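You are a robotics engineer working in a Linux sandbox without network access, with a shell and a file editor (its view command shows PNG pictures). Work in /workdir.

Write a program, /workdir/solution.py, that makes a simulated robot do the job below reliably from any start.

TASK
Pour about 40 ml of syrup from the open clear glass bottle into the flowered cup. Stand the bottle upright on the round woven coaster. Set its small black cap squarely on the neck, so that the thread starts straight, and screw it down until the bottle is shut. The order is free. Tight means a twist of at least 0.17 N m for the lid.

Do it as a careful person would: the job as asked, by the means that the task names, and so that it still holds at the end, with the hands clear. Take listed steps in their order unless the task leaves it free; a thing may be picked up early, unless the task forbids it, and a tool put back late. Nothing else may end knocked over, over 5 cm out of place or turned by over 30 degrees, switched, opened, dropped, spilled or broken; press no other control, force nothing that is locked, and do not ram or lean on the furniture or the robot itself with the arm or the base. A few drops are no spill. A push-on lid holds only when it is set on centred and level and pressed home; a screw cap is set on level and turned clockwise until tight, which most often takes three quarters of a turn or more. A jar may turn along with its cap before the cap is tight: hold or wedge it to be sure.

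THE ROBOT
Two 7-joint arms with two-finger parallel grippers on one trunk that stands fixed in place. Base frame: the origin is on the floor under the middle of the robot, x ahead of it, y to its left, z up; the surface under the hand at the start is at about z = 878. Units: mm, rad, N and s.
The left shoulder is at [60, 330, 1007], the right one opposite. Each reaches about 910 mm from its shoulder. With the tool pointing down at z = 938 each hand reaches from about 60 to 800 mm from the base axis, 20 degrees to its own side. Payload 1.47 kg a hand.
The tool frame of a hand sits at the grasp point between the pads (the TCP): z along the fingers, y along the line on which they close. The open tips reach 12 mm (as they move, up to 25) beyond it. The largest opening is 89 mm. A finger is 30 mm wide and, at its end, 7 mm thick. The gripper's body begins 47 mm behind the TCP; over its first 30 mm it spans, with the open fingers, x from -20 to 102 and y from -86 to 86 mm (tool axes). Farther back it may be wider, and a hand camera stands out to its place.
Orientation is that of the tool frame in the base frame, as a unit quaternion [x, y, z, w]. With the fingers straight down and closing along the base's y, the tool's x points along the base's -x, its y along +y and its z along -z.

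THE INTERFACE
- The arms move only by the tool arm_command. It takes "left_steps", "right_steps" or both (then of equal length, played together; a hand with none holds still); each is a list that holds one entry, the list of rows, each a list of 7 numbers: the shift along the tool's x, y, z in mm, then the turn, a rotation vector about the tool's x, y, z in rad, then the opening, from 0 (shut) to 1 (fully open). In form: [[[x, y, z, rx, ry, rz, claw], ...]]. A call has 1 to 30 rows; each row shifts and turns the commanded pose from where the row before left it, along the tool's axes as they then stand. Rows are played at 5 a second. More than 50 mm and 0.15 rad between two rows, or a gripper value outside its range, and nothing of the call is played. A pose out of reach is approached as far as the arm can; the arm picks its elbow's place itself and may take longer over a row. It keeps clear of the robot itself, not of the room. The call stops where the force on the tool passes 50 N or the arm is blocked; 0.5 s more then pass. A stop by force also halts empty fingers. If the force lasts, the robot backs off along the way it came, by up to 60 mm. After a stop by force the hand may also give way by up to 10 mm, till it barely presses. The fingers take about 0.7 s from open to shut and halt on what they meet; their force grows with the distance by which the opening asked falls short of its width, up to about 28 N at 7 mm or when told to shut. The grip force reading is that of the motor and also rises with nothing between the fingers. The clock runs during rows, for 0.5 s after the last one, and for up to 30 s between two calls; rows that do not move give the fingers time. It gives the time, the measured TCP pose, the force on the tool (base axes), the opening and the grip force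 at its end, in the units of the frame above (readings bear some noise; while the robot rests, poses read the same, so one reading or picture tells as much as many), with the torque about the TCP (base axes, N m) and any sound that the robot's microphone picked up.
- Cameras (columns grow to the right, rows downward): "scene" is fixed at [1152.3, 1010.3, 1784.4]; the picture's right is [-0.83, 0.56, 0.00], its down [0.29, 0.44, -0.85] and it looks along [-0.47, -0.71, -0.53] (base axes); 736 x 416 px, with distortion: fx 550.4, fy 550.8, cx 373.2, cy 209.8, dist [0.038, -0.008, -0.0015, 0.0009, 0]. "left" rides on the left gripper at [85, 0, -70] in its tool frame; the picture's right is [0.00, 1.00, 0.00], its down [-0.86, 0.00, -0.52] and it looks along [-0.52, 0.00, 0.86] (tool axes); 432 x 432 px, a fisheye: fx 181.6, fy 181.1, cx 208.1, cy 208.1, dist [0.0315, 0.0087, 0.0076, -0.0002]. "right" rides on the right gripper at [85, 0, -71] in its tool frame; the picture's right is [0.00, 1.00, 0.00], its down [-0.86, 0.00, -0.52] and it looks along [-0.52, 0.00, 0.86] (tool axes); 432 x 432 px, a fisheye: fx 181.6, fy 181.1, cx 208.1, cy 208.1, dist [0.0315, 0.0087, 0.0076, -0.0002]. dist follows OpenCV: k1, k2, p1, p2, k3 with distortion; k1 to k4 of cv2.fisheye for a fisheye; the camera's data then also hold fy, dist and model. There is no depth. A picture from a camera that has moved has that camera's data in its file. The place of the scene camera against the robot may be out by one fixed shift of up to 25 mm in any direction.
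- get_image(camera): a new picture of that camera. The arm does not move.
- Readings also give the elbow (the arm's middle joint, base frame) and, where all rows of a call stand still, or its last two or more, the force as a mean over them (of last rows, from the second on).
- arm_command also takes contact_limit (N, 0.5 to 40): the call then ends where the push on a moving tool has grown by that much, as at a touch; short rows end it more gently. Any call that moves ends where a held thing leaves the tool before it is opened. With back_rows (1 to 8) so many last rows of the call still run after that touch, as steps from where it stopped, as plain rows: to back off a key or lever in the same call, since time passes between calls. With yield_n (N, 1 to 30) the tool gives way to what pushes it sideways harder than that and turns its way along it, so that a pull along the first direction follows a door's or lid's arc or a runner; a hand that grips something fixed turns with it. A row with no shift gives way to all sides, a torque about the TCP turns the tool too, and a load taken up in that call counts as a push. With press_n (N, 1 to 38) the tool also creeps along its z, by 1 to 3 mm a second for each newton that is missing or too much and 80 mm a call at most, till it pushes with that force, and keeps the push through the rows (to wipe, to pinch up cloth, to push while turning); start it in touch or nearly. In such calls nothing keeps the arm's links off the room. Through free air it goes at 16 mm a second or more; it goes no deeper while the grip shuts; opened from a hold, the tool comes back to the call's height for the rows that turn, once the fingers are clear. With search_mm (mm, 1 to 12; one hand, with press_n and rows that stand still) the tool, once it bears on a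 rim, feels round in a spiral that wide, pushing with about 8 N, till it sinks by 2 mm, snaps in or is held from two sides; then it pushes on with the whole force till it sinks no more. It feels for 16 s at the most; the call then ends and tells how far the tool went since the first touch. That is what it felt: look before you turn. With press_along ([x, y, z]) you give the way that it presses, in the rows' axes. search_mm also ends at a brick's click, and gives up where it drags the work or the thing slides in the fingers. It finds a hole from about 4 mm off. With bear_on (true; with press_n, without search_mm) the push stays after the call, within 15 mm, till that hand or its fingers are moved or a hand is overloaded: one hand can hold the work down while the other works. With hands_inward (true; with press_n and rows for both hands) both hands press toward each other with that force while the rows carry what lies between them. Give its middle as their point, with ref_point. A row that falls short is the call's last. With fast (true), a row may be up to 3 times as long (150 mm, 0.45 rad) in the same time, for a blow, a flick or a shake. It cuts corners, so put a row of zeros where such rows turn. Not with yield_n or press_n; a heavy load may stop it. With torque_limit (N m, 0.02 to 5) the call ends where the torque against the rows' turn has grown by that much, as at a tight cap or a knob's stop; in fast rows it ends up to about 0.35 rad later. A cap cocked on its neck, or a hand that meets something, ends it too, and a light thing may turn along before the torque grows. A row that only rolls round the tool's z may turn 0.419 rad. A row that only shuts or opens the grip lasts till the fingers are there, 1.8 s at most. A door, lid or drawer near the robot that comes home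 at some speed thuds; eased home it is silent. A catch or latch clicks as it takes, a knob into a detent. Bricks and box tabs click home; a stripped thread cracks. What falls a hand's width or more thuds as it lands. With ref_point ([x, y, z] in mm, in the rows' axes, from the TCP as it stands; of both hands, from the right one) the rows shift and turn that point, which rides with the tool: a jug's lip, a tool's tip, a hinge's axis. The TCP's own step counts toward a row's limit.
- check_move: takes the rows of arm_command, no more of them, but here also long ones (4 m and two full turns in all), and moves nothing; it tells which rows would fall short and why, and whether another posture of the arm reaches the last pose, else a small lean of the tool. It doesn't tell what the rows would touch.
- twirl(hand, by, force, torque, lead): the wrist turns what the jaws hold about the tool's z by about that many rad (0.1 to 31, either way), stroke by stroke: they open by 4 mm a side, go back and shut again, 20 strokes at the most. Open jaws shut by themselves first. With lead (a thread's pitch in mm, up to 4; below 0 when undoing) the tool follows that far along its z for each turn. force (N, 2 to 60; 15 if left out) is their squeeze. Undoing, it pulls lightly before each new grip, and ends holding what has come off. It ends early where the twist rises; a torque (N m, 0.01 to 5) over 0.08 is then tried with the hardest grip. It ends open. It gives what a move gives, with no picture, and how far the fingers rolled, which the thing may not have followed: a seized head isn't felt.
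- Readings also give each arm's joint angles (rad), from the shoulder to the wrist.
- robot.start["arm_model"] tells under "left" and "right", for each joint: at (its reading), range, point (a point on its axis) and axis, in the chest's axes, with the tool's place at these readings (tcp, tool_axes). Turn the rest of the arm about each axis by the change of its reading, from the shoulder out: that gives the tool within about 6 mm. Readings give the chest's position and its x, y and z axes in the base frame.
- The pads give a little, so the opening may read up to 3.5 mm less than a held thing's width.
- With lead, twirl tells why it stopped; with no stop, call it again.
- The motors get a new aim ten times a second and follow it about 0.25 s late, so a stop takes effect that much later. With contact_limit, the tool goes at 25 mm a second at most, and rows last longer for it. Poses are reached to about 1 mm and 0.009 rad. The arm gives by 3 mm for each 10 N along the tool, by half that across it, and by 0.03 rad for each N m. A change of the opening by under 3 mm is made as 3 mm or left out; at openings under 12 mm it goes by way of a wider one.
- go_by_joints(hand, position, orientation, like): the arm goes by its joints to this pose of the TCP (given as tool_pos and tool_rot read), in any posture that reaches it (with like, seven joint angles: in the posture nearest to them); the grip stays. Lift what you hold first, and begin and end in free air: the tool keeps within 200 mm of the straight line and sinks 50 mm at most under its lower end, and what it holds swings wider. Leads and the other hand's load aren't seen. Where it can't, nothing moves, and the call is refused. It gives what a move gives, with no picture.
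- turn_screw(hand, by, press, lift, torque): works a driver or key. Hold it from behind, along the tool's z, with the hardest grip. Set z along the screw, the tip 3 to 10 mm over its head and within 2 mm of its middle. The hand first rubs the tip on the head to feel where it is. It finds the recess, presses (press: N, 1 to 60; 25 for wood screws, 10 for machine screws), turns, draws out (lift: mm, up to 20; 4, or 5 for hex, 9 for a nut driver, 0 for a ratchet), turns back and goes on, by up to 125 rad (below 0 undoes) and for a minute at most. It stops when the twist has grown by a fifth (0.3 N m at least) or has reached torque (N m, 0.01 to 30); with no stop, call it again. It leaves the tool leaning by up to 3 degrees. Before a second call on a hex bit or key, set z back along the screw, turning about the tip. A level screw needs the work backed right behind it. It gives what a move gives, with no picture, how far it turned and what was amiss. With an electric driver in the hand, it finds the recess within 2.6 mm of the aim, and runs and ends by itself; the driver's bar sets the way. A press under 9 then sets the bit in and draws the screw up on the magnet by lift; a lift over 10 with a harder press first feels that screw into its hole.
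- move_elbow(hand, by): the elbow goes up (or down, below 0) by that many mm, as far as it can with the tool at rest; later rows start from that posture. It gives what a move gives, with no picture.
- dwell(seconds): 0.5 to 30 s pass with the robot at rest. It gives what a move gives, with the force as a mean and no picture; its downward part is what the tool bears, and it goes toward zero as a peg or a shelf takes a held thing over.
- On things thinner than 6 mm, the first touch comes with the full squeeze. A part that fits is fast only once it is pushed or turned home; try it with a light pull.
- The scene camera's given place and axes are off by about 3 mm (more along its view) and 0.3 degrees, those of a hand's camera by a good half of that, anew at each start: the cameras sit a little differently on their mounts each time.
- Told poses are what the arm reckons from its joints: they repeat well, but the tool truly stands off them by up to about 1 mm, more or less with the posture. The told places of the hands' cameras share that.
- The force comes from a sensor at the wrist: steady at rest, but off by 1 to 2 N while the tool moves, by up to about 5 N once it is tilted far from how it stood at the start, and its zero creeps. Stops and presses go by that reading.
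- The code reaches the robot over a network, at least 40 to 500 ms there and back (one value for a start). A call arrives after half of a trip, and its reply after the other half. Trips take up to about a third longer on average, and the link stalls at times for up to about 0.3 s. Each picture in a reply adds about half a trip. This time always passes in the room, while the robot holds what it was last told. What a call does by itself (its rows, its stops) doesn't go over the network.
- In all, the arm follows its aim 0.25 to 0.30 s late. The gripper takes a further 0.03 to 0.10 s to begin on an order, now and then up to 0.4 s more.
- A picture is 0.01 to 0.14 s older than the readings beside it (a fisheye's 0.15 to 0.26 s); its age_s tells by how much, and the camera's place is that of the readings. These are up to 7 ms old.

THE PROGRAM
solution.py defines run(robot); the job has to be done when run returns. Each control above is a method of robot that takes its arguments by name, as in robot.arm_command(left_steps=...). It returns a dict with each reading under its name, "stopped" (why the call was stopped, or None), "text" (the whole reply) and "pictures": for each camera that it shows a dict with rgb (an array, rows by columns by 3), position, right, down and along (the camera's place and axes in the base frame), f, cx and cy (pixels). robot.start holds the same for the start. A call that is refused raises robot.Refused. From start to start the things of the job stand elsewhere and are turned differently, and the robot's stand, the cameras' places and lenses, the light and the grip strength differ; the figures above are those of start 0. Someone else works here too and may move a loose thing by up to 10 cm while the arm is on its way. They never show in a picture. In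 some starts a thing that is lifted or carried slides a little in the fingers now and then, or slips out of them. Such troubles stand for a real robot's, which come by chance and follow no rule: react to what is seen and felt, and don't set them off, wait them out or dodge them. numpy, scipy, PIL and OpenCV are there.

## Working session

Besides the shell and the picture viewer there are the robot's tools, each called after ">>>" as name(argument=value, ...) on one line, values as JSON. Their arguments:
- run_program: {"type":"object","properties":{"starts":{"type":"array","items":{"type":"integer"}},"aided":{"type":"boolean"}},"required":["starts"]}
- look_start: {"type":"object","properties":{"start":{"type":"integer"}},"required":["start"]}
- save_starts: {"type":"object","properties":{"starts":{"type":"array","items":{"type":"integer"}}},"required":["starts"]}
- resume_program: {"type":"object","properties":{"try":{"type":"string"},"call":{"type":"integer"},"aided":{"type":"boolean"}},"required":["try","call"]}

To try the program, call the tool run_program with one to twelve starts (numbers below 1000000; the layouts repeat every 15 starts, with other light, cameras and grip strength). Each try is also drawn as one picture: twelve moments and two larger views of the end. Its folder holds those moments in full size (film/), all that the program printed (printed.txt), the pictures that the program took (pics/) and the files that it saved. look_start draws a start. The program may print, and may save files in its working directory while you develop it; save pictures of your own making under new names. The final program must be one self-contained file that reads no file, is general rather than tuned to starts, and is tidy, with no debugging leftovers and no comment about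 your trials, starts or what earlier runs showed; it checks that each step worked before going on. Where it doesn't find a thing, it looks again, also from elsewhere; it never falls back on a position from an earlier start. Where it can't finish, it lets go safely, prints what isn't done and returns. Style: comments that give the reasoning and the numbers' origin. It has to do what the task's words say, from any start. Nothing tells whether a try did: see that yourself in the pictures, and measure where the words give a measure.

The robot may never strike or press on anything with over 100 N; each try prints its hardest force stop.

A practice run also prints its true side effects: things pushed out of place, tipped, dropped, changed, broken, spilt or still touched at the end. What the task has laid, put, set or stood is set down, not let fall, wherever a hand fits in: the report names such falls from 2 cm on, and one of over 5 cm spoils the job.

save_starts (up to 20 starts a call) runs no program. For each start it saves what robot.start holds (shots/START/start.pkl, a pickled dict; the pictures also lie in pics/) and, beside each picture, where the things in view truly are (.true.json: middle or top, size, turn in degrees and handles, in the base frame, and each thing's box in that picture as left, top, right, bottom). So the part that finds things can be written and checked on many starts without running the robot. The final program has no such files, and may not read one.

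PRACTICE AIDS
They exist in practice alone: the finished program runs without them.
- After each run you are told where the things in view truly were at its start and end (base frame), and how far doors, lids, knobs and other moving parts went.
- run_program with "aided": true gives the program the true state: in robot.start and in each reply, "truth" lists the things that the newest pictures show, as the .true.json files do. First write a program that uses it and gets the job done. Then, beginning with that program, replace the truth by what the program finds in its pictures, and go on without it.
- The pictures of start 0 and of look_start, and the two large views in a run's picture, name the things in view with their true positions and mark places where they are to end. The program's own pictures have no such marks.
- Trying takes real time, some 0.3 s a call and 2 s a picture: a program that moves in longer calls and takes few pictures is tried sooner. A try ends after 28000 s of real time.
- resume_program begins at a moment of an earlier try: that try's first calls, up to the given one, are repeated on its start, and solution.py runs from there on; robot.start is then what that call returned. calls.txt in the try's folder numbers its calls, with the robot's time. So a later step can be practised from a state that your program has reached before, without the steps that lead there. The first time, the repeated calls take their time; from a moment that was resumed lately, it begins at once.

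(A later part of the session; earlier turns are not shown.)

View /workdir/pics/bottles.png

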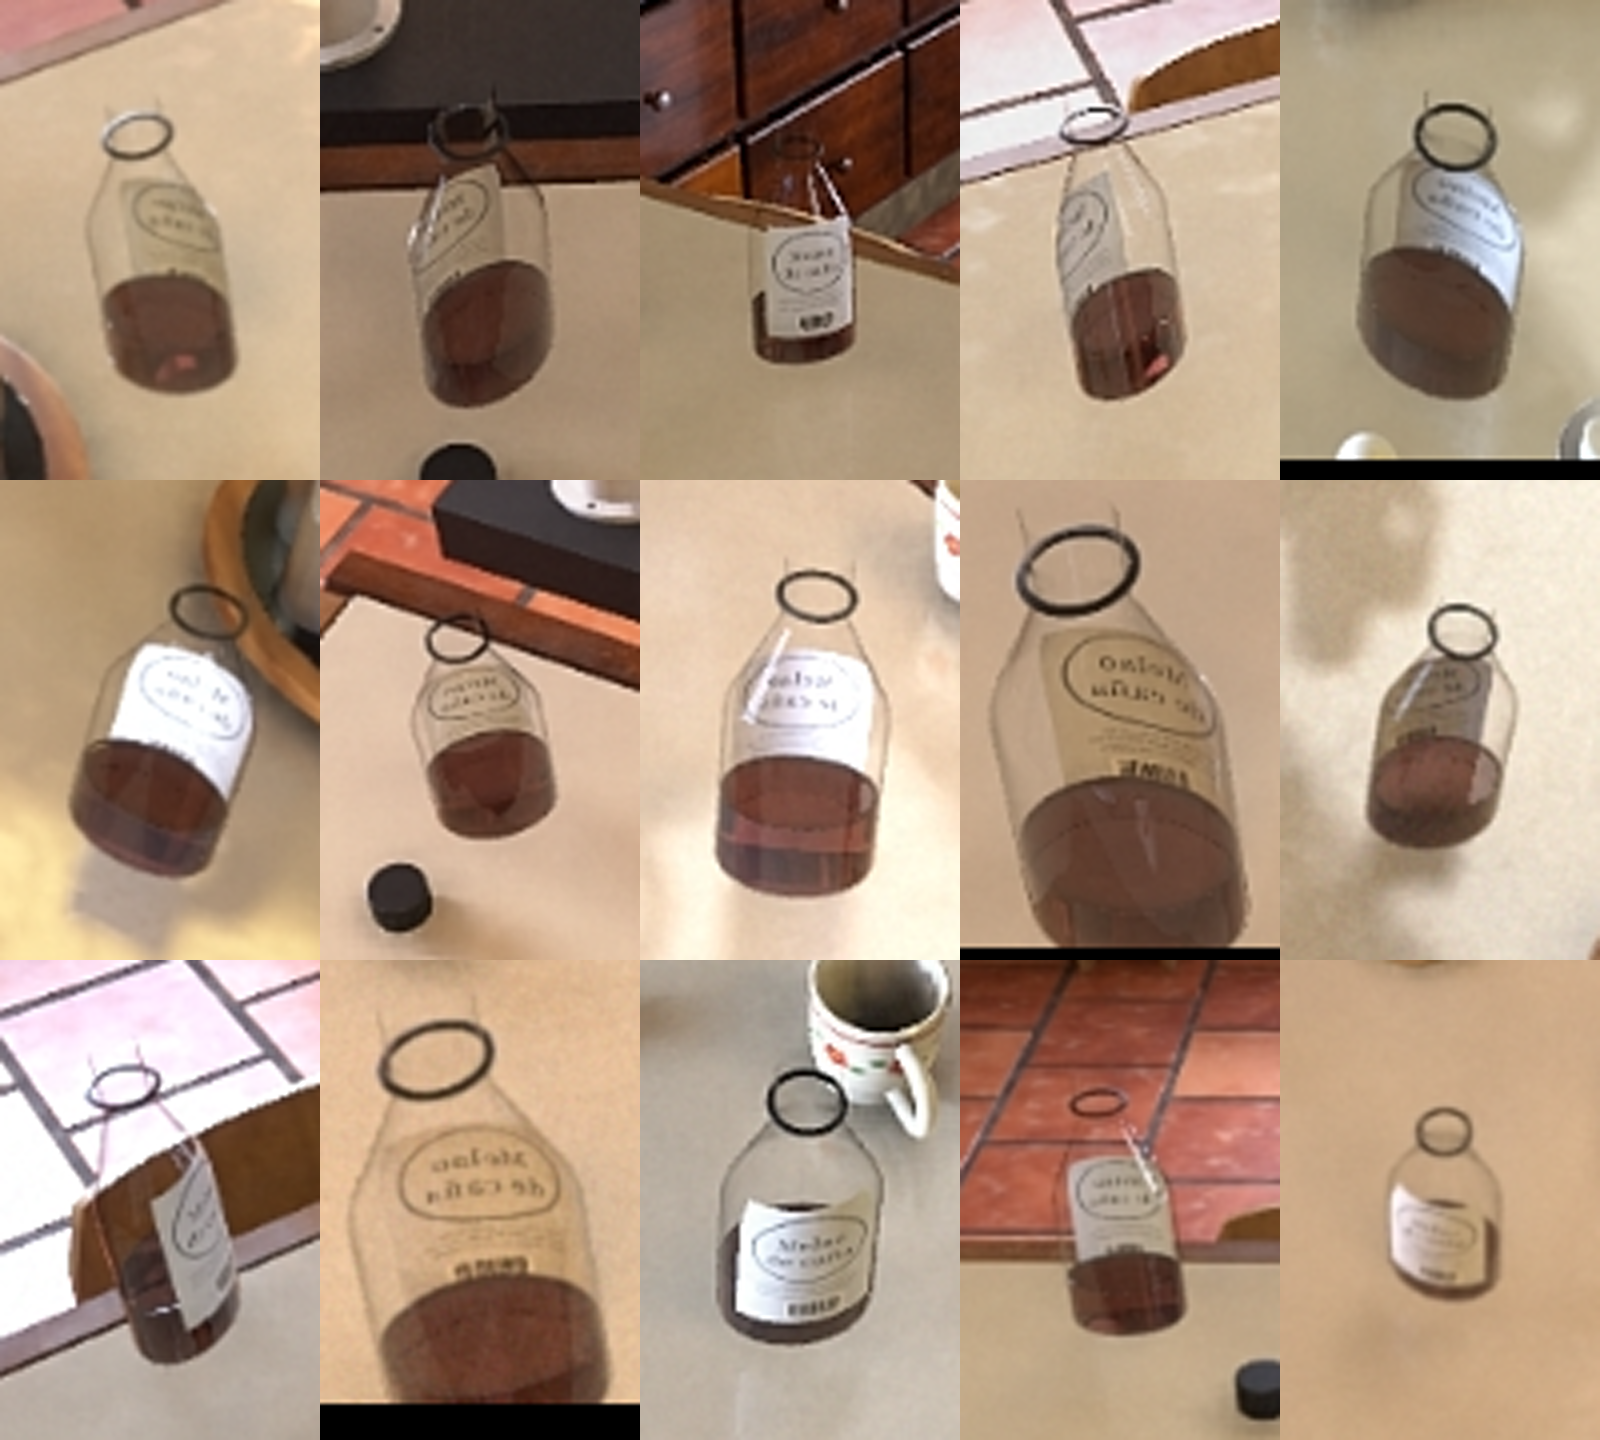

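View /workdir/pics/hands.png

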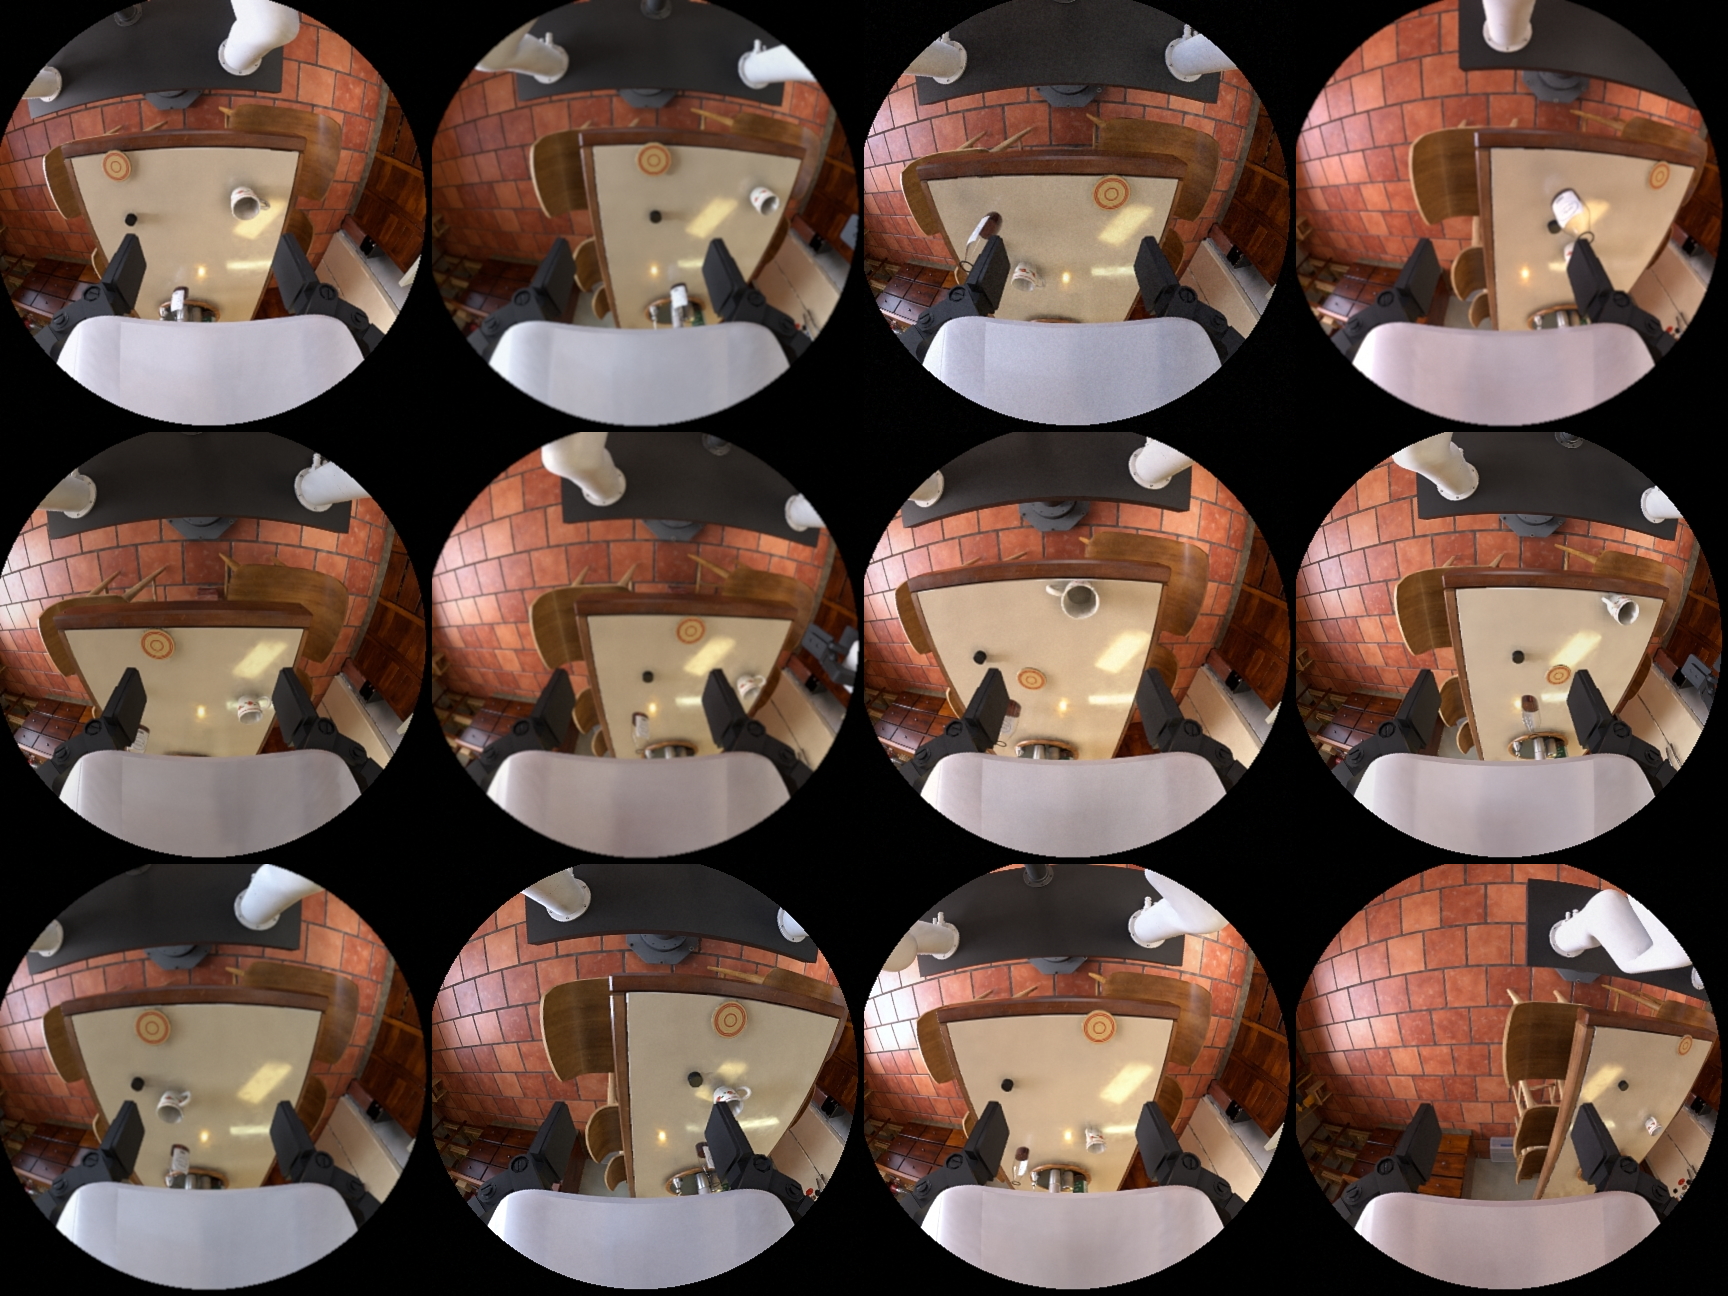

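```bash
mkdir -p /workdir/dev && cd /workdir && cat > dev/base.py <<'EOF'
import numpy as np, cv2, pickle, time
from scipy.spatial.transform import Rotation as Rot
np.set_printoptions(precision=2, suppress=True, linewidth=200)

def rotvec(v): return Rot.from_rotvec(v).as_matrix()
def rz(a): return rotvec([0,0,a])
def side_rot(az, pitch):
    "tool pointing along azimuth az, pitched down; camera underneath"
    z=np.array([np.cos(az)*np.cos(pitch), np.sin(az)*np.cos(pitch), -np.sin(pitch)])
    y=np.array([-np.sin(az), np.cos(az), 0.])
    return np.column_stack([np.cross(y,z),y,z])

class Kin:
    def __init__(s, m, chest):
        s.at=np.array(m['at']); s.lo,s.hi=np.array(m['range']).T
        s.pt=np.array(m['point'])+chest; s.ax=np.array(m['axis']); s.ax/=np.linalg.norm(s.ax,axis=1)[:,None]
        s.tcp=np.array(m['tcp'])+chest; s.R0=Rot.from_matrix(np.array(m['tool_axes']).T).as_matrix()
        s.K=[np.array([[0,-a[2],a[1]],[a[2],0,-a[0]],[-a[1],a[0],0]]) for a in s.ax]
        s.K2=[k@k for k in s.K]
    def fk(s,q):
        R=np.eye(3); t=np.zeros(3); P=np.zeros((7,3)); A=np.zeros((7,3))
        d=q-s.at
        for i in range(7):
            P[i]=R@s.pt[i]+t; A[i]=R@s.ax[i]
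            R=R@(np.eye(3)+np.sin(d[i])*s.K[i]+(1-np.cos(d[i]))*s.K2[i])
            t=P[i]-R@s.pt[i]
        return R@s.tcp+t, R@s.R0, P, A
    def ik(s,p,R,q,n=60,margin=0.08):
        q=np.array(q,float)
        for it in range(n):
            pp,RR,P,A=s.fk(q)
            e=np.r_[(p-pp)/300, Rot.from_matrix(R@RR.T).as_rotvec()]
            if np.linalg.norm(e)<1e-3: return q
            J=np.vstack([np.cross(A,pp-P).T/300, A.T])
            dq=J.T@np.linalg.solve(J@J.T+0.002*np.eye(6),e)
            dq*=min(1,0.5/np.abs(dq).max())
            q=np.clip(q+dq,s.lo+margin,s.hi-margin)
        return None

class Bot:
    def __init__(s, robot):
        s.r=robot; s.last=robot.start; s.log=[]
        s.claw={h:min(1,robot.start[h+'_grip_width']/88.7) for h in('left','right')}
        for h in s.claw:
            if robot.start[h+'_finger_force']>5: s.claw[h]=0.
        if 'arm_model' in robot.start:
            s.kin={h:Kin(robot.start['arm_model'][h],np.array(robot.start['chest position'])) for h in('left','right')}
    def call(s,name,tag='',**kw):
        r=getattr(s.r,name)(**kw)
        if 'left_tool_pos' in r: s.last=r
        s.log.append((name,tag,kw,dict(r)))
        return r
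    def save(s): pickle.dump((dict(s.r.start),s.log),open('log.pkl','wb'))
    def pose(s,h): return np.array(s.last[h+'_tool_pos']), Rot.from_quat(s.last[h+'_tool_rot']).as_matrix()
    def q(s,h): return np.array(s.last[h+'_joint angles'])
    def rows(s,h,poses,step=40,turn=0.12,claw=None):
        p,R=s.pose(h); out=[]
        c=s.claw[h] if claw is None else claw
        for p1,R1 in poses:
            w=Rot.from_matrix(R.T@R1).as_rotvec()
            n=max(1,int(np.ceil(max(np.linalg.norm(p1-p)/step,np.linalg.norm(w)/turn)-1e-6)))
            d=(p1-p)/n
            for i in range(n):
                out.append([*map(float,R.T@d),*map(float,w/n),float(c)]); R=R@rotvec(w/n)
            p=np.array(p1,float)
        return out
    def move(s,h,poses,step=40,turn=0.12,claw=None,hold=0,**kw):
        rows=s.rows(h,poses,step,turn,claw)
        if claw is not None: s.claw[h]=claw
        rows+=[[0,0,0,0,0,0,s.claw[h]]]*hold
        for i in range(0,len(rows),30):
            r=s.call('arm_command',**{h+'_steps':[rows[i:i+30]]},**kw)
            if r['stopped']: print('STOP',r['stopped']); break
        if poses:
            p,R=s.pose(h)
            print(f"t={r['time']} {h} at {p} err {p-poses[-1][0]} rot {Rot.from_matrix(R@poses[-1][1].T).as_rotvec()*57.3} q {s.q(h)} F {r[h+'_contact_force']} w {r[h+'_grip_width']}")
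        return r
    def grip(s,h,c,n=1):
        s.claw[h]=c
        r=s.call('arm_command',**{h+'_steps':[[[0,0,0,0,0,0,c]]*n]})
        print('grip',h,c,r[h+'_grip_width'],r[h+'_finger_force'],r[h+'_contact_force'],r['stopped']); return r
    def joints(s,h,p,R,like=None):
        kw=dict(hand=h,position=list(map(float,p)),orientation=list(map(float,Rot.from_matrix(R).as_quat())))
        if like is not None: kw['like']=list(map(float,like))
        r=s.call('go_by_joints',**kw)
        print(f"t={r['time']} joints {h} at {s.pose(h)[0]} q {s.q(h)} like {like} {r['stopped']}"); return r
    def pic(s,c,tag=''):
        return s.call('get_image',tag,camera=c)['pictures'][c]
def truth(r,name):
    for t in r.get('truth',[]):
        if t['name']==name: return t
EOF
cat > dev/mk.sh <<'EOF'
#!/bin/bash
cd /workdir; cat dev/base.py "$@" > solution.py
EOF
chmod +x dev/mk.sh
cat > dev/t1.py <<'EOF'
import sys; sys.path.insert(0,'/workdir/dev')
from base import *
d=pickle.load(open('/workdir/shots/13/start.pkl','rb'))
k=Kin(d['arm_model']['right'],np.array(d['chest position']))
print(d['right_joint angles'],d['left_joint angles'])
rng=np.random.default_rng(0)
p=np.array([681,-244,975.]);R=side_rot(np.radians(3),np.radians(30))
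for i in range(30):
    q0=np.array([0,0.3,0,1.2,0,0,0])+rng.normal(size=7)*[.5,.3,.5,.3,2,1,2]
    q=k.ik(p,R,np.clip(q0,k.lo,k.hi))
    if q is not None:
        _,_,P,A=k.fk(q); print(q,P[3],P[5])
EOF
python3 dev/t1.py
```

```text
[1.361, -0.583, -0.475, 1.463, -0.312, 2.185, -2.368] [0.616, -0.227, 0.195, 1.677, 0.044, 1.688, -2.33]
[ 1.04  0.44 -1.07  2.28 -0.48 -0.5  -2.4 ] [ 174.18 -226.05 1261.41] [ 442.38 -308.11 1050.17]
[-0.49  0.41  0.9   2.21  0.8  -0.61  2.31] [ 208.28 -362.82 1262.95] [ 439.07 -200.29 1054.12]
[ 0.8   0.32 -0.7   2.31 -0.1  -0.46 -2.85] [ 174.44 -261.3  1272.99] [ 432.38 -279.03 1035.41]
[ 0.32  0.26 -0.09  2.3   0.31 -0.47  2.97] [ 181.29 -295.58 1276.57] [ 429.48 -244.54 1033.48]
[ 0.12  0.26  0.15  2.29  0.43 -0.49  2.83] [ 185.15 -307.65 1276.08] [ 430.23 -233.58 1035.8 ]
[ 0.23  0.26  0.01  2.29  0.36 -0.48  2.91] [ 182.91 -300.89 1276.46] [ 429.71 -239.62 1034.34]
[ 0.32  0.26 -0.09  2.3   0.31 -0.47  2.97] [ 181.3  -295.59 1276.57] [ 429.48 -244.54 1033.48]
[ 0.69  0.29 -0.56  2.31  0.02 -0.46 -2.97] [ 175.65 -270.65 1274.71] [ 430.8  -269.69 1033.49]
[ 0.86  0.32 -0.71  1.89  2.97  0.03  0.4 ] [ 170.42 -255.44 1273.11] [ 500.98 -223.7  1159.05]
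[ 0.69  0.29 -0.56  2.31  0.02 -0.46 -2.97] [ 175.65 -270.66 1274.71] [ 430.8  -269.69 1033.49]
[-0.39  0.24  0.49  1.98 -2.43  0.13 -0.78] [ 176.13 -351.08 1280.19] [ 497.23 -307.33 1145.  ]
[ 0.86  0.32 -0.71  1.89  2.97  0.03  0.4 ] [ 170.41 -255.43 1273.11] [ 500.98 -223.69 1159.05]
[-0.56  0.45  0.99  2.19  0.84 -0.64  2.23] [ 213.49 -373.58 1258.23] [ 441.12 -196.41 1058.02]
[-0.48  0.4   0.89  2.21  0.79 -0.61  2.32] [ 207.64 -361.47 1263.48] [ 438.83 -200.82 1053.64]
[ 0.86  0.32 -0.71  1.89  2.97  0.03  0.4 ] [ 170.42 -255.44 1273.11] [ 500.98 -223.7  1159.05]
[-0.3   0.23  0.4   1.97 -2.47  0.12 -0.73] [ 176.07 -344.94 1280.62] [ 498.4  -304.61 1147.32]
[-0.08  0.22  0.17  1.95 -2.55  0.09 -0.6 ] [ 176.01 -330.37 1281.05] [ 501.07 -296.7  1152.62]
[-0.03  0.28  0.32  2.27  0.51 -0.5   2.72] [ 188.57 -317.26 1275.1 ] [ 431.23 -226.06 1038.27]
[ 0.69  0.29 -0.56  2.31  0.02 -0.46 -2.97] [ 175.64 -270.64 1274.71] [ 430.8  -269.7  1033.49]
[ 0.69  0.29 -0.56  2.31  0.02 -0.46 -2.97] [ 175.65 -270.65 1274.71] [ 430.8  -269.69 1033.49]
[ 0.29  0.23 -0.19  1.91 -2.74  0.05 -0.34] [ 175.74 -306.19 1280.13] [ 504.7  -278.48 1160.52]
[ 0.69  0.29 -0.56  2.31  0.02 -0.46 -2.97] [ 175.65 -270.65 1274.71] [ 430.8  -269.69 1033.49]
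[ 0.86  0.32 -0.71  1.89  2.97  0.03  0.4 ] [ 170.42 -255.44 1273.11] [ 500.98 -223.7  1159.05]
[ 0.69  0.29 -0.56  2.31  0.02 -0.46 -2.97] [ 175.65 -270.65 1274.71] [ 430.8  -269.69 1033.49]
[ 0.34  0.24 -0.24  1.91 -2.77  0.04 -0.29] [ 175.6  -302.5  1279.84] [ 505.03 -275.1  1161.46]
[-0.5   0.41  0.92  2.21  0.81 -0.62  2.3 ] [ 208.98 -364.22 1262.36] [ 439.39 -199.59 1054.76]
[-2.23 -0.35  2.28  2.3  -0.24 -0.47 -2.68] [ 173.65 -248.68 1269.75] [ 435.4  -290.93 1039.55]
[ 0.58  0.26 -0.47  1.89 -2.97  0.03 -0.03] [ 174.55 -283.52 1277.71] [ 505.63 -255.3  1164.23]
```

```bash
cd /workdir && cat > dev/e1.py <<'EOF'

def run(robot):
    b=Bot(robot)
    import os; print(os.getcwd(), [a for a in dir(robot) if not a.startswith('_')])
    try:
        print(robot.start['truth'])
        bt=truth(robot.start,'syrup bottle'); c=np.array(bt['centre']); az=np.radians(bt['yaw'])
        h='right'
        R=side_rot(az,np.radians(30)); u=np.array([np.cos(az),np.sin(az),0])
        g=np.array([c[0],c[1],970.])-5*u
        # left as observer
        r=b.move('left',[(np.array([450,150,1200.]),side_rot(-0.8,1.2))])
        print(r['text']); print(r.keys(), r['pictures'].keys())
        r=b.joints('left',np.array([620,-20,1000.]),side_rot(-1.3,np.radians(35)))
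        print(r['text'])
        pre=g-u*110+[0,0,40]
        q=b.kin[h].ik(pre+[0,0,60],R,[0.8,.3,-.7,2.3,-.1,-.46,-2.85])
        b.joints(h,pre+[0,0,60],R,q)
        b.move(h,[(pre,R)]); b.pic(h); b.pic('left'); 
        r=b.call('dwell',seconds=2); print(r['text']); print({k:v for k,v in r.items() if k not in('text','pictures')})
        b.move(h,[(g-u*60,R)],step=20); b.pic(h)
        b.move(h,[(g,R)],step=20,contact_limit=3); b.pic(h); b.pic('left'); b.pic('scene')
        r=b.grip(h,0); print(r['text'])
        b.pic(h); b.pic('left')
        b.move(h,[(g+[0,0,30],R)],step=10)
        for s in (1,1,3,3,10,10,30):
            r=b.call('dwell',seconds=s); print(r['time'],r[h+'_contact_force'],r[h+'_wrist_torque'],r['left_contact_force'],r[h+'_grip_width'])
        print(r['text'])
        b.pic(h); b.pic('left'); r=b.call('get_image',camera='scene'); print(r['truth'])
    finally:
        b.save()
EOF
dev/mk.sh dev/e1.py
```

```text
(no output)
```

>>> run_program(starts=[13], aided=true)

```text
start 13: the program ran to its end; ended at 90 s after 27 calls; force stops 0; side effects: syrup bottle is still touched; picture: runs/002_start13/film.png
truly, at the start (base frame, mm): syrup bottle middle [681.0, -244.0, 971.0], turned 3.0 degrees; floral cup middle [575.0, 231.0, 914.0], turned -121.0 degrees; woven coaster middle [411.0, -164.0, 883.0], turned 100.0 degrees; lid middle [580.0, -150.0, 891.0], turned -90.0 degrees
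truly, at the end (base frame, mm): syrup bottle middle [681.0, -243.0, 1003.0], turned 3.0 degrees; floral cup middle [575.0, 231.0, 914.0], turned -121.0 degrees; woven coaster middle [411.0, -164.0, 883.0], turned 100.0 degrees; lid middle [580.0, -150.0, 891.0], turned -90.0 degrees; egg topper middle [1103.0, -127.0, 1043.0], turned -90.0 degrees
_force: 27.8
right_joint angles: [-2.135, -0.407, 2.142, 2.316, -0.365, -0.504, -2.524]
right_elbow: [172.9, -233.9, 1265.1]
right joints allow a turn about the tool's z of: [6.283, -2.443]
chest position: [0.1, 0.0, 1006.9]
chest axes: [[1.0, 0.0, 0.0], [0.0, 1.0, 0.0], [0.0, 0.0, 1.0]]
t=26.4 right at [ 675.5 -243.3 1000.6] err [-0.51  0.96  0.6 ] rot [ 0.13  0.1  -0.01] q [-2.06 -0.31  2.07  2.3  -0.39 -0.41 -2.55] F [-0.3, 2.9, -3.2] w 52.5
28.1 [-0.1, 3.1, -3.1] [-0.22, -0.05, -0.4] [-1.7, 0.9, -4.2] 52.5
29.8 [-0.2, 3.0, -3.2] [-0.22, -0.07, -0.4] [-1.7, 1.0, -4.3] 52.5
33.5 [-0.2, 2.9, -2.9] [-0.21, -0.03, -0.37] [-1.7, 1.0, -4.3] 52.5
37.2 [-0.1, 3.1, -3.2] [-0.23, -0.08, -0.41] [-1.7, 1.0, -4.4] 52.5
47.9 [-0.2, 2.9, -3.2] [-0.21, -0.07, -0.37] [-1.8, 0.9, -4.5] 52.5
58.6 [-0.2, 2.9, -3.0] [-0.21, -0.05, -0.38] [-1.8, 1.0, -4.4] 52.5
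89.3 [-0.3, 2.8, -3.1] [-0.21, -0.07, -0.37] [-1.7, 0.9, -4.3] 52.5
time: 89.3
left_tool_pos: [620.1, -20.0, 1000.1]
left_tool_rot: [0.537, 0.707, -0.279, 0.366]
left_contact_force: [-1.7, 0.9, -4.3]
left_mean force: [-1.75, 0.99, -4.36]
left_wrist_torque: [-0.61, -0.27, 0.18]
left_grip_width: 89.0
left_finger_force: 0.1
left_joint angles: [0.431, 0.319, -0.038, 1.806, 1.248, 0.756, 1.381]
left_elbow: [190.1, 273.0, 1269.1]
right_tool_pos: [675.6, -243.4, 1000.6]
right_tool_rot: [-0.022, 0.866, 0.014, 0.499]
right_contact_force: [-0.3, 2.8, -3.1]
right_mean force: [-0.18, 2.84, -3.12]
right_wrist_torque: [-0.21, -0.07, -0.37]
right_grip_width: 52.5
right_finger_force: 28.2
right_joint angles: [-2.056, -0.314, 2.072, 2.302, -0.389, -0.408, -2.548]
right_elbow: [154.1, -250.0, 1278.0]
chest position: [0.2, 0.0, 1006.9]
chest axes: [[1.0, 0.0, -0.0001], [0.0, 1.0, 0.0], [0.0001, 0.0, 1.0]]
[{'name': 'syrup bottle', 'centre': [681.0, -243.0, 1003.0], 'size': [75.0, 52.0, 183.0], 'yaw': 3.0, 'tilt': 0, 'foot_top_z': [911.0, 1095.0]}, {'name': 'floral cup', 'centre': [575.0, 231.0, 914.0], 'size': [109.0, 70.0, 68.0], 'yaw': -121.0, 'tilt': 0, 'foot_top_z': [880.0, 948.0], 'handles': [[551.0, 190.0, 919.0]]}, {'name': 'woven coaster', 'centre': [411.0, -164.0, 883.0], 'size': [92.0, 92.0, 6.0], 'yaw': 100.0, 'tilt': 0, 'foot_top_z': [880.0, 886.0]}, {'name': 'lid', 'centre': [580.0, -150.0, 891.0], 'size': [36.0, 36.0, 22.0], 'yaw': -90.0, 'tilt': 0, 'foot_top_z': [880.0, 902.0]}, {'name': 'egg topper', 'centre': [1103.0, -127.0, 1043.0], 'size': [46.0, 46.0, 270.0], 'yaw': -90.0, 'tilt': 0, 'foot_top_z': [908.0, 1178.0]}]
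```

```bash
cd /workdir; ls runs/002_start13 runs/002_start13/pics; cat runs/002_start13/printed.txt | cut -c1-900 | head -120; cat runs/002_start13/calls.txt | cut -c1-150 | head -12
```

```text
runs/002_start13:
calls.txt
film
film.png
log.pkl
pics
printed.txt
solution.py

runs/002_start13/pics:
000_left.json
000_left.png
000_right.json
000_right.png
000_scene.json
000_scene.png
006_right.json
006_right.png
007_left.json
007_left.png
011_right.json
011_right.png
014_right.json
014_right.png
015_left.json
015_left.png
016_scene.json
016_scene.png
018_right.json
018_right.png
019_left.json
019_left.png
033_right.json
033_right.png
034_left.json
034_left.png
035_scene.json
035_scene.png
/workdir/runs/002_start13 ['Refused', 'start']
[{'name': 'syrup bottle', 'centre': [681.0, -244.0, 971.0], 'size': [75.0, 52.0, 183.0], 'yaw': 3.0, 'tilt': 0, 'foot_top_z': [880.0, 1063.0]}, {'name': 'floral cup', 'centre': [575.0, 231.0, 914.0], 'size': [109.0, 70.0, 68.0], 'yaw': -121.0, 'tilt': 0, 'foot_top_z': [880.0, 948.0], 'handles': [[551.0, 190.0, 919.0]]}, {'name': 'woven coaster', 'centre': [411.0, -164.0, 883.0], 'size': [92.0, 92.0, 6.0], 'yaw': 100.0, 'tilt': 0, 'foot_top_z': [880.0, 886.0]}, {'name': 'lid', 'centre': [580.0, -150.0, 891.0], 'size': [36.0, 36.0, 22.0], 'yaw': -90.0, 'tilt': 0, 'foot_top_z': [880.0, 902.0]}]
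t=2.5 left at [ 449.9  149.1 1199.3] err [-0.1 -0.9 -0.7] rot [ 0.07  0.21 -0.01] q [ 1.68 -0.71 -0.8   1.83 -0.53  1.45 -3.06] F [-0.7, 0.4, -1.3] w 89.0
time: 2.5
left_tool_pos: [449.9, 149.1, 1199.3]
left_tool_rot: [0.383, 0.906, -0.072, 0.168]
left_contact_force: [-0.7, 0.4, -1.3]
left_wrist_torque: [-0.14, -0.14, 0.0]
left_grip_width: 89.0
left_finger_force: 0.0
left_joint angles: [1.676, -0.712, -0.796, 1.834, -0.531, 1.449, -3.06]
left_elbow: [115.0, 489.1, 1253.0]
right_tool_pos: [299.4, -253.3, 1288.3]
right_tool_rot: [0.001, 1.0, 0.001, 0.0]
right_contact_force: [-0.1, -0.1, 0.0]
right_wrist_torque: [0.02, -0.01, 0.01]
right_grip_width: 89.0
right_finger_force: 0.0
right_joint angles: [1.361, -0.583, -0.475, 1.464, -0.312, 2.183, -2.368]
right_elbow: [58.0, -455.2, 1277.0]
left joints allow a turn about the tool's z of: [0.349, -6.283]
chest position: [0.1, -0.2, 1006.9]
chest axes: [[1.0, -0.0002, 0.0001], [0.0002, 1.0, 0.0002], [-0.0001, -0.0002, 1.0]]
dict_keys(['stopped', 'text', 'time', 'left_tool_pos', 'left_tool_rot', 'left_contact_force', 'left_wrist_torque', 'left_grip_width', 'left_finger_force', 'left_joint angles', 'left_elbow', 'right_tool_pos', 'right_tool_rot', 'right_contact_force', 'right_wrist_torque', 'right_grip_width', 'right_finger_force', 'right_joint angles', 'right_elbow', "left joints allow a turn about the tool's z of", 'chest position', 'chest axes', 'truth', 'pictures']) dict_keys([])
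t=8.3 joints left at [ 620.1  -19.9 1000.1] q [ 0.43  0.32 -0.04  1.81  1.25  0.76  1.38] like None None
time: 8.3
left_tool_pos: [620.1, -19.9, 1000.1]
left_tool_rot: [0.536, 0.708, -0.28, 0.365]
left_contact_force: [-1.7, 0.8, -4.5]
left_wrist_torque: [-0.61, -0.27, 0.19]
left_grip_width: 89.0
left_finger_force: 0.0
left_joint angles: [0.431, 0.319, -0.038, 1.806, 1.248, 0.756, 1.382]
left_elbow: [190.1, 273.0, 1269.1]
right_tool_pos: [299.5, -252.9, 1288.2]
right_tool_rot: [0.0, 1.0, 0.0, 0.0]
right_contact_force: [-0.1, 0.1, -0.1]
right_wrist_torque: [-0.01, -0.01, 0.0]
right_grip_width: 89.0
right_finger_force: 0.0
right_joint angles: [1.361, -0.583, -0.475, 1.463, -0.312, 2.185, -2.368]
right_elbow: [57.9, -453.9, 1277.0]
chest position: [0.1, 0.0, 1006.9]
chest axes: [[1.0, 0.0, 0.0], [0.0, 1.0, 0.0], [0.0, 0.0, 1.0]]
t=12.0 joints right at [ 566.1 -249.8 1069.6] q [-0.29 -0.36  0.43  2.63 -0.12 -0.21 -2.87] like [-0.27 -0.36  0.43  2.63  0.   -0.2  -2.97] None
t=13.1 right at [ 566.  -250.4 1009.9] err [-0.16 -0.38 -0.1 ] rot [ 0.03 -0.   -0.07] q [-0.7  -0.27  0.84  2.7  -0.11 -0.42 -2.83] F [0.1, 2.6, -0.4] w 89.0
time: 16.4
left_tool_pos: [620.1, -19.9, 1000.2]
left_tool_rot: [0.537, 0.707, -0.279, 0.366]
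left_contact_force: [-1.6, 1.0, -4.5]
left_mean force: [-1.59, 1.03, -4.52]
left_wrist_torque: [-0.64, -0.26, 0.16]
left_grip_width: 89.0
left_finger_force: 0.0
left_joint angles: [0.431, 0.319, -0.038, 1.806, 1.248, 0.756, 1.381]
left_elbow: [190.1, 273.0, 1269.1]
right_tool_pos: [566.1, -250.2, 1010.3]
right_tool_rot: [-0.022, 0.866, 0.013, 0.5]
right_contact_force: [-0.1, 2.5, -0.3]
right_mean force: [-0.15, 2.68, -0.36]
right_wrist_torque: [-0.18, -0.05, -0.32]
right_grip_width: 89.0
right_finger_force: 0.0
right_joint angles: [-0.7, -0.272, 0.834, 2.7, -0.113, -0.421, -2.833]
right_elbow: [50.9, -271.0, 1299.0]
chest position: [0.1, 0.0, 1006.9]
chest axes: [[1.0, 0.0, 0.0], [0.0, 1.0, 0.0], [0.0, 0.0, 1.0]]
{'stopped': None, 'time': 16.4, 'left_tool_pos': [620.1, -19.9, 1000.2], 'left_tool_rot': [0.537, 0.707, -0.279, 0.366], 'left_contact_force': [-1.6, 1.0, -4.5], 'left_mean force': [-1.59, 1.03, -4.52], 'left_wrist_torque': [-0.64, -0.26, 0.16], 'left_grip_width': 89.0, 'left_finger_force': 0.0, 'left_joint angles': [0.431, 0.319, -0.038, 1.806, 1.248, 0.756, 1.381], 'left_elbow': [190.1, 273.0, 1269.1], 'right_tool_pos': [566.1, -250.2, 1010.3], 'right_tool_rot': [-0.022, 0.866, 0.013, 0.5], 'right_contact_force': [-0.1, 2.5, -0.3], 'right_mean force': [-0.15, 2.68, -0.36], 'right_wrist_torque': [-0.18, -0.05, -0.32], 'right_grip_width': 89.0, 'right_finger_force': 0.0, 'right_joint angles': [-0.7, -0.272, 0.834, 2.7, -0.113, -0.421, -2.833], 'right_elbow': [50.9, -271.0, 1299.0], 'chest position': [0.1, 0.0, 1006.9], 'chest axes': [[1.0, 0.0, 0.0], [0.0, 1.0, 0.0], [0.0, 0.0, 1.0]], 't
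t=18.0 right at [ 616.7 -247.3  970. ] err [0.61 0.1  0.  ] rot [ 0.03 -0.   -0.07] q [-1.78 -0.28  1.87  2.54 -0.17 -0.55 -2.74] F [-0.4, 3.2, -0.3] w 89.0
t=21.4 right at [ 675.1 -244.4  968.8] err [-0.91 -0.14 -1.2 ] rot [-0.03  0.1   0.03] q [-2.13 -0.41  2.14  2.32 -0.36 -0.5  -2.52] F [-0.3, 3.0, -0.4] w 89.0
grip right 0 52.5 27.8 [-0.1, 2.6, -0.5] None
time: 24.3
left_tool_pos: [620.0, -20.0, 1000.1]
left_tool_rot: [0.537, 0.707, -0.279, 0.366]
left_contact_force: [-1.7, 0.9, -4.3]
left_mean force: [-1.75, 1.0, -4.31]
left_wrist_torque: [-0.61, -0.27, 0.18]
left_grip_width: 89.0
left_finger_force: 0.1
left_joint angles: [0.431, 0.319, -0.038, 1.806, 1.248, 0.756, 1.381]
left_elbow: [190.1, 273.0, 1269.1]
right_tool_pos: [675.1, -244.6, 968.9]
right_tool_rot: [-0.022, 0.866, 0.014, 0.499]
right_contact_force: [-0.1, 2.6, -0.5]
right_mean force: [-0.22, 2.79, -0.38]
right_wrist_torque: [-0.17, -0.07, -0.36]
right_grip_width: 52.5
right_finger_force: 27.8
right_joint angles: [-2.135, -0.407, 2.142, 2.316, -0.365, -0.504, -2.524]
right_elbow: [172.9, -233.9, 1265.1]
right joints allow a turn about the tool's z of: [6.283, -2.443]
chest position: [0.1, 0.0, 1006.9]
chest axes: [[1.0, 0.0, 0.0], [0.0, 1.0, 0.0], [0.0, 0.0, 1.0]]
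t=26.4 right at [ 675.5 -243.3 1000.6] err [-0.51  0.96  0.6 ] rot [ 0.13  0.1  -0.01] q [-2.06 -0.31  2.07  2.3  -0.39 -0.41 -2.55] F [-0.3, 2.9, -3.2] w 52.5
28.1 [-0.1, 3.1, -3.1] [-0.22, -0.05, -0.4] [-1.7, 0.9, -4.2] 52.5
29.8 [-0.2, 3.0, -3.2] [-0.22, -0.07, -0.4] [-1.7, 1.0, -4.3] 52.5
33.5 [-0.2, 2.9, -2.9] [-0.21, -0.03, -0.37] [-1.7, 1.0, -4.3] 52.5
37.2 [-0.1, 3.1, -3.2] [-0.23, -0.08, -0.41] [-1.7, 1.0, -4.4] 52.5
47.9 [-0.2, 2.9, -3.2] [-0.21, -0.07, -0.37] [-1.8, 0.9, -4.5] 52.5
58.6 [-0.2, 2.9, -3.0] [-0.21, -0.05, -0.38] [-1.8, 1.0, -4.4] 52.5
89.3 [-0.3, 2.8, -3.1] [-0.21, -0.07, -0.37] [-1.7, 0.9, -4.3] 52.5
time: 89.3
left_tool_pos: [620.1, -20.0, 1000.1]
left_tool_rot: [0.537, 0.707, -0.279, 0.366]
left_contact_force: [-1.7, 0.9, -4.3]
left_mean force: [-1.75, 0.99, -4.36]
left_wrist_torque: [-0.61, -0.27, 0.18]
left_grip_width: 89.0
left_finger_force: 0.1
left_joint angles: [0.431, 0.319, -0.038, 1.806, 1.248, 0.756, 1.381]
left_elbow: [190.1, 273.0, 1269.1]
right_tool_pos: [675.6, -243.4, 1000.6]
right_tool_rot: [-0.022, 0.866, 0.014, 0.499]
right_contact_force: [-0.3, 2.8, -3.1]
right_mean force: [-0.18, 2.84, -3.12]
right_wrist_torque: [-0.21, -0.07, -0.37]
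right_grip_width: 52.5
right_finger_force: 28.2
right_joint angles: [-2.056, -0.314, 2.072, 2.302, -0.389, -0.408, -2.548]
right_elbow: [154.1, -250.0, 1278.0]
1 2.5 s arm_command
2 8.3 s go_by_joints
3 12.0 s go_by_joints
4 13.1 s arm_command
5 13.3 s get_image
6 13.6 s get_image
7 16.4 s dwell
8 18.0 s arm_command
9 18.2 s get_image
10 21.4 s arm_command
11 21.6 s get_image
12 21.9 s get_image
```

View /workdir/runs/002_start13/film.png

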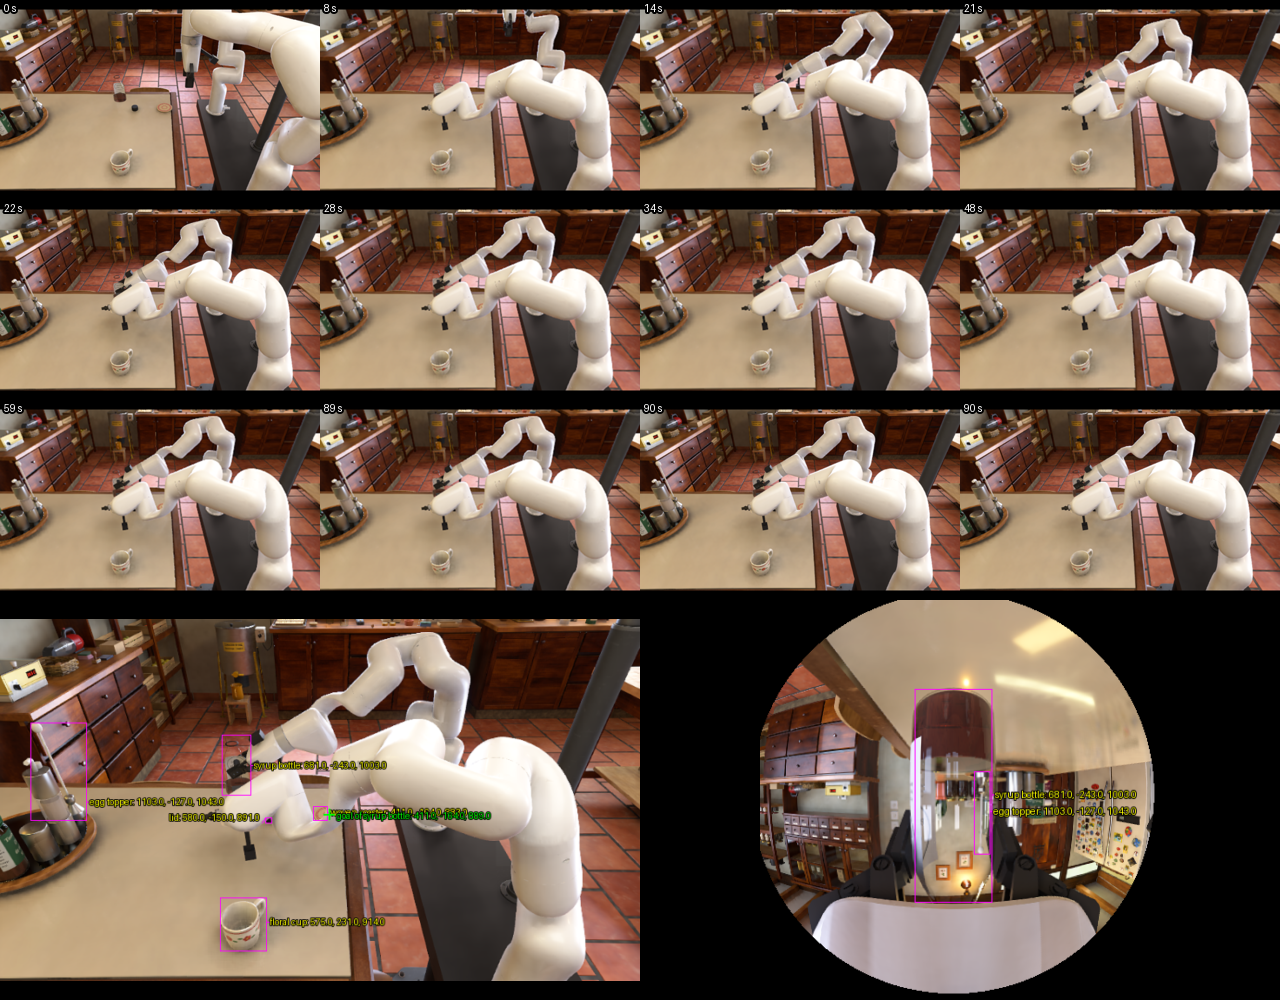

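```bash
cd /workdir; cat > dev/sheet.py <<'EOF'
import sys, cv2, numpy as np, os
def sheet(files,cols,out,scale=1.0,flip=False):
    ims=[]
    for f in files:
        im=cv2.imread(f) if isinstance(f,str) else f
        if flip and im.shape[0]==im.shape[1]: im=cv2.rotate(im,cv2.ROTATE_180)
        im=cv2.resize(im,None,fx=scale,fy=scale,interpolation=cv2.INTER_CUBIC if scale>1 else cv2.INTER_AREA)
        if isinstance(f,str): cv2.putText(im,os.path.basename(f)[:-4],(2,14),0,0.5,(0,255,0),1)
        ims.append(im)
    H=max(i.shape[0] for i in ims); W=max(i.shape[1] for i in ims)
    rows=(len(ims)+cols-1)//cols
    o=np.zeros((rows*H,cols*W,3),np.uint8)
    for k,i in enumerate(ims): o[k//cols*H:k//cols*H+i.shape[0],k%cols*W:k%cols*W+i.shape[1]]=i
    cv2.imwrite(out,o)
if __name__=='__main__':
    d=sys.argv[1]; cols=int(sys.argv[2]); sc=float(sys.argv[3])
    import glob
    fs=[f for a in sys.argv[4:] for f in sorted(glob.glob(f'{d}/pics/{a}*.png'))]
    sheet(fs,cols,'/workdir/pics/s.png',sc,True)
EOF
python3 dev/sheet.py runs/002_start13 3 1.3 006 011 018 007 019 034
```

```text
(no output)
```

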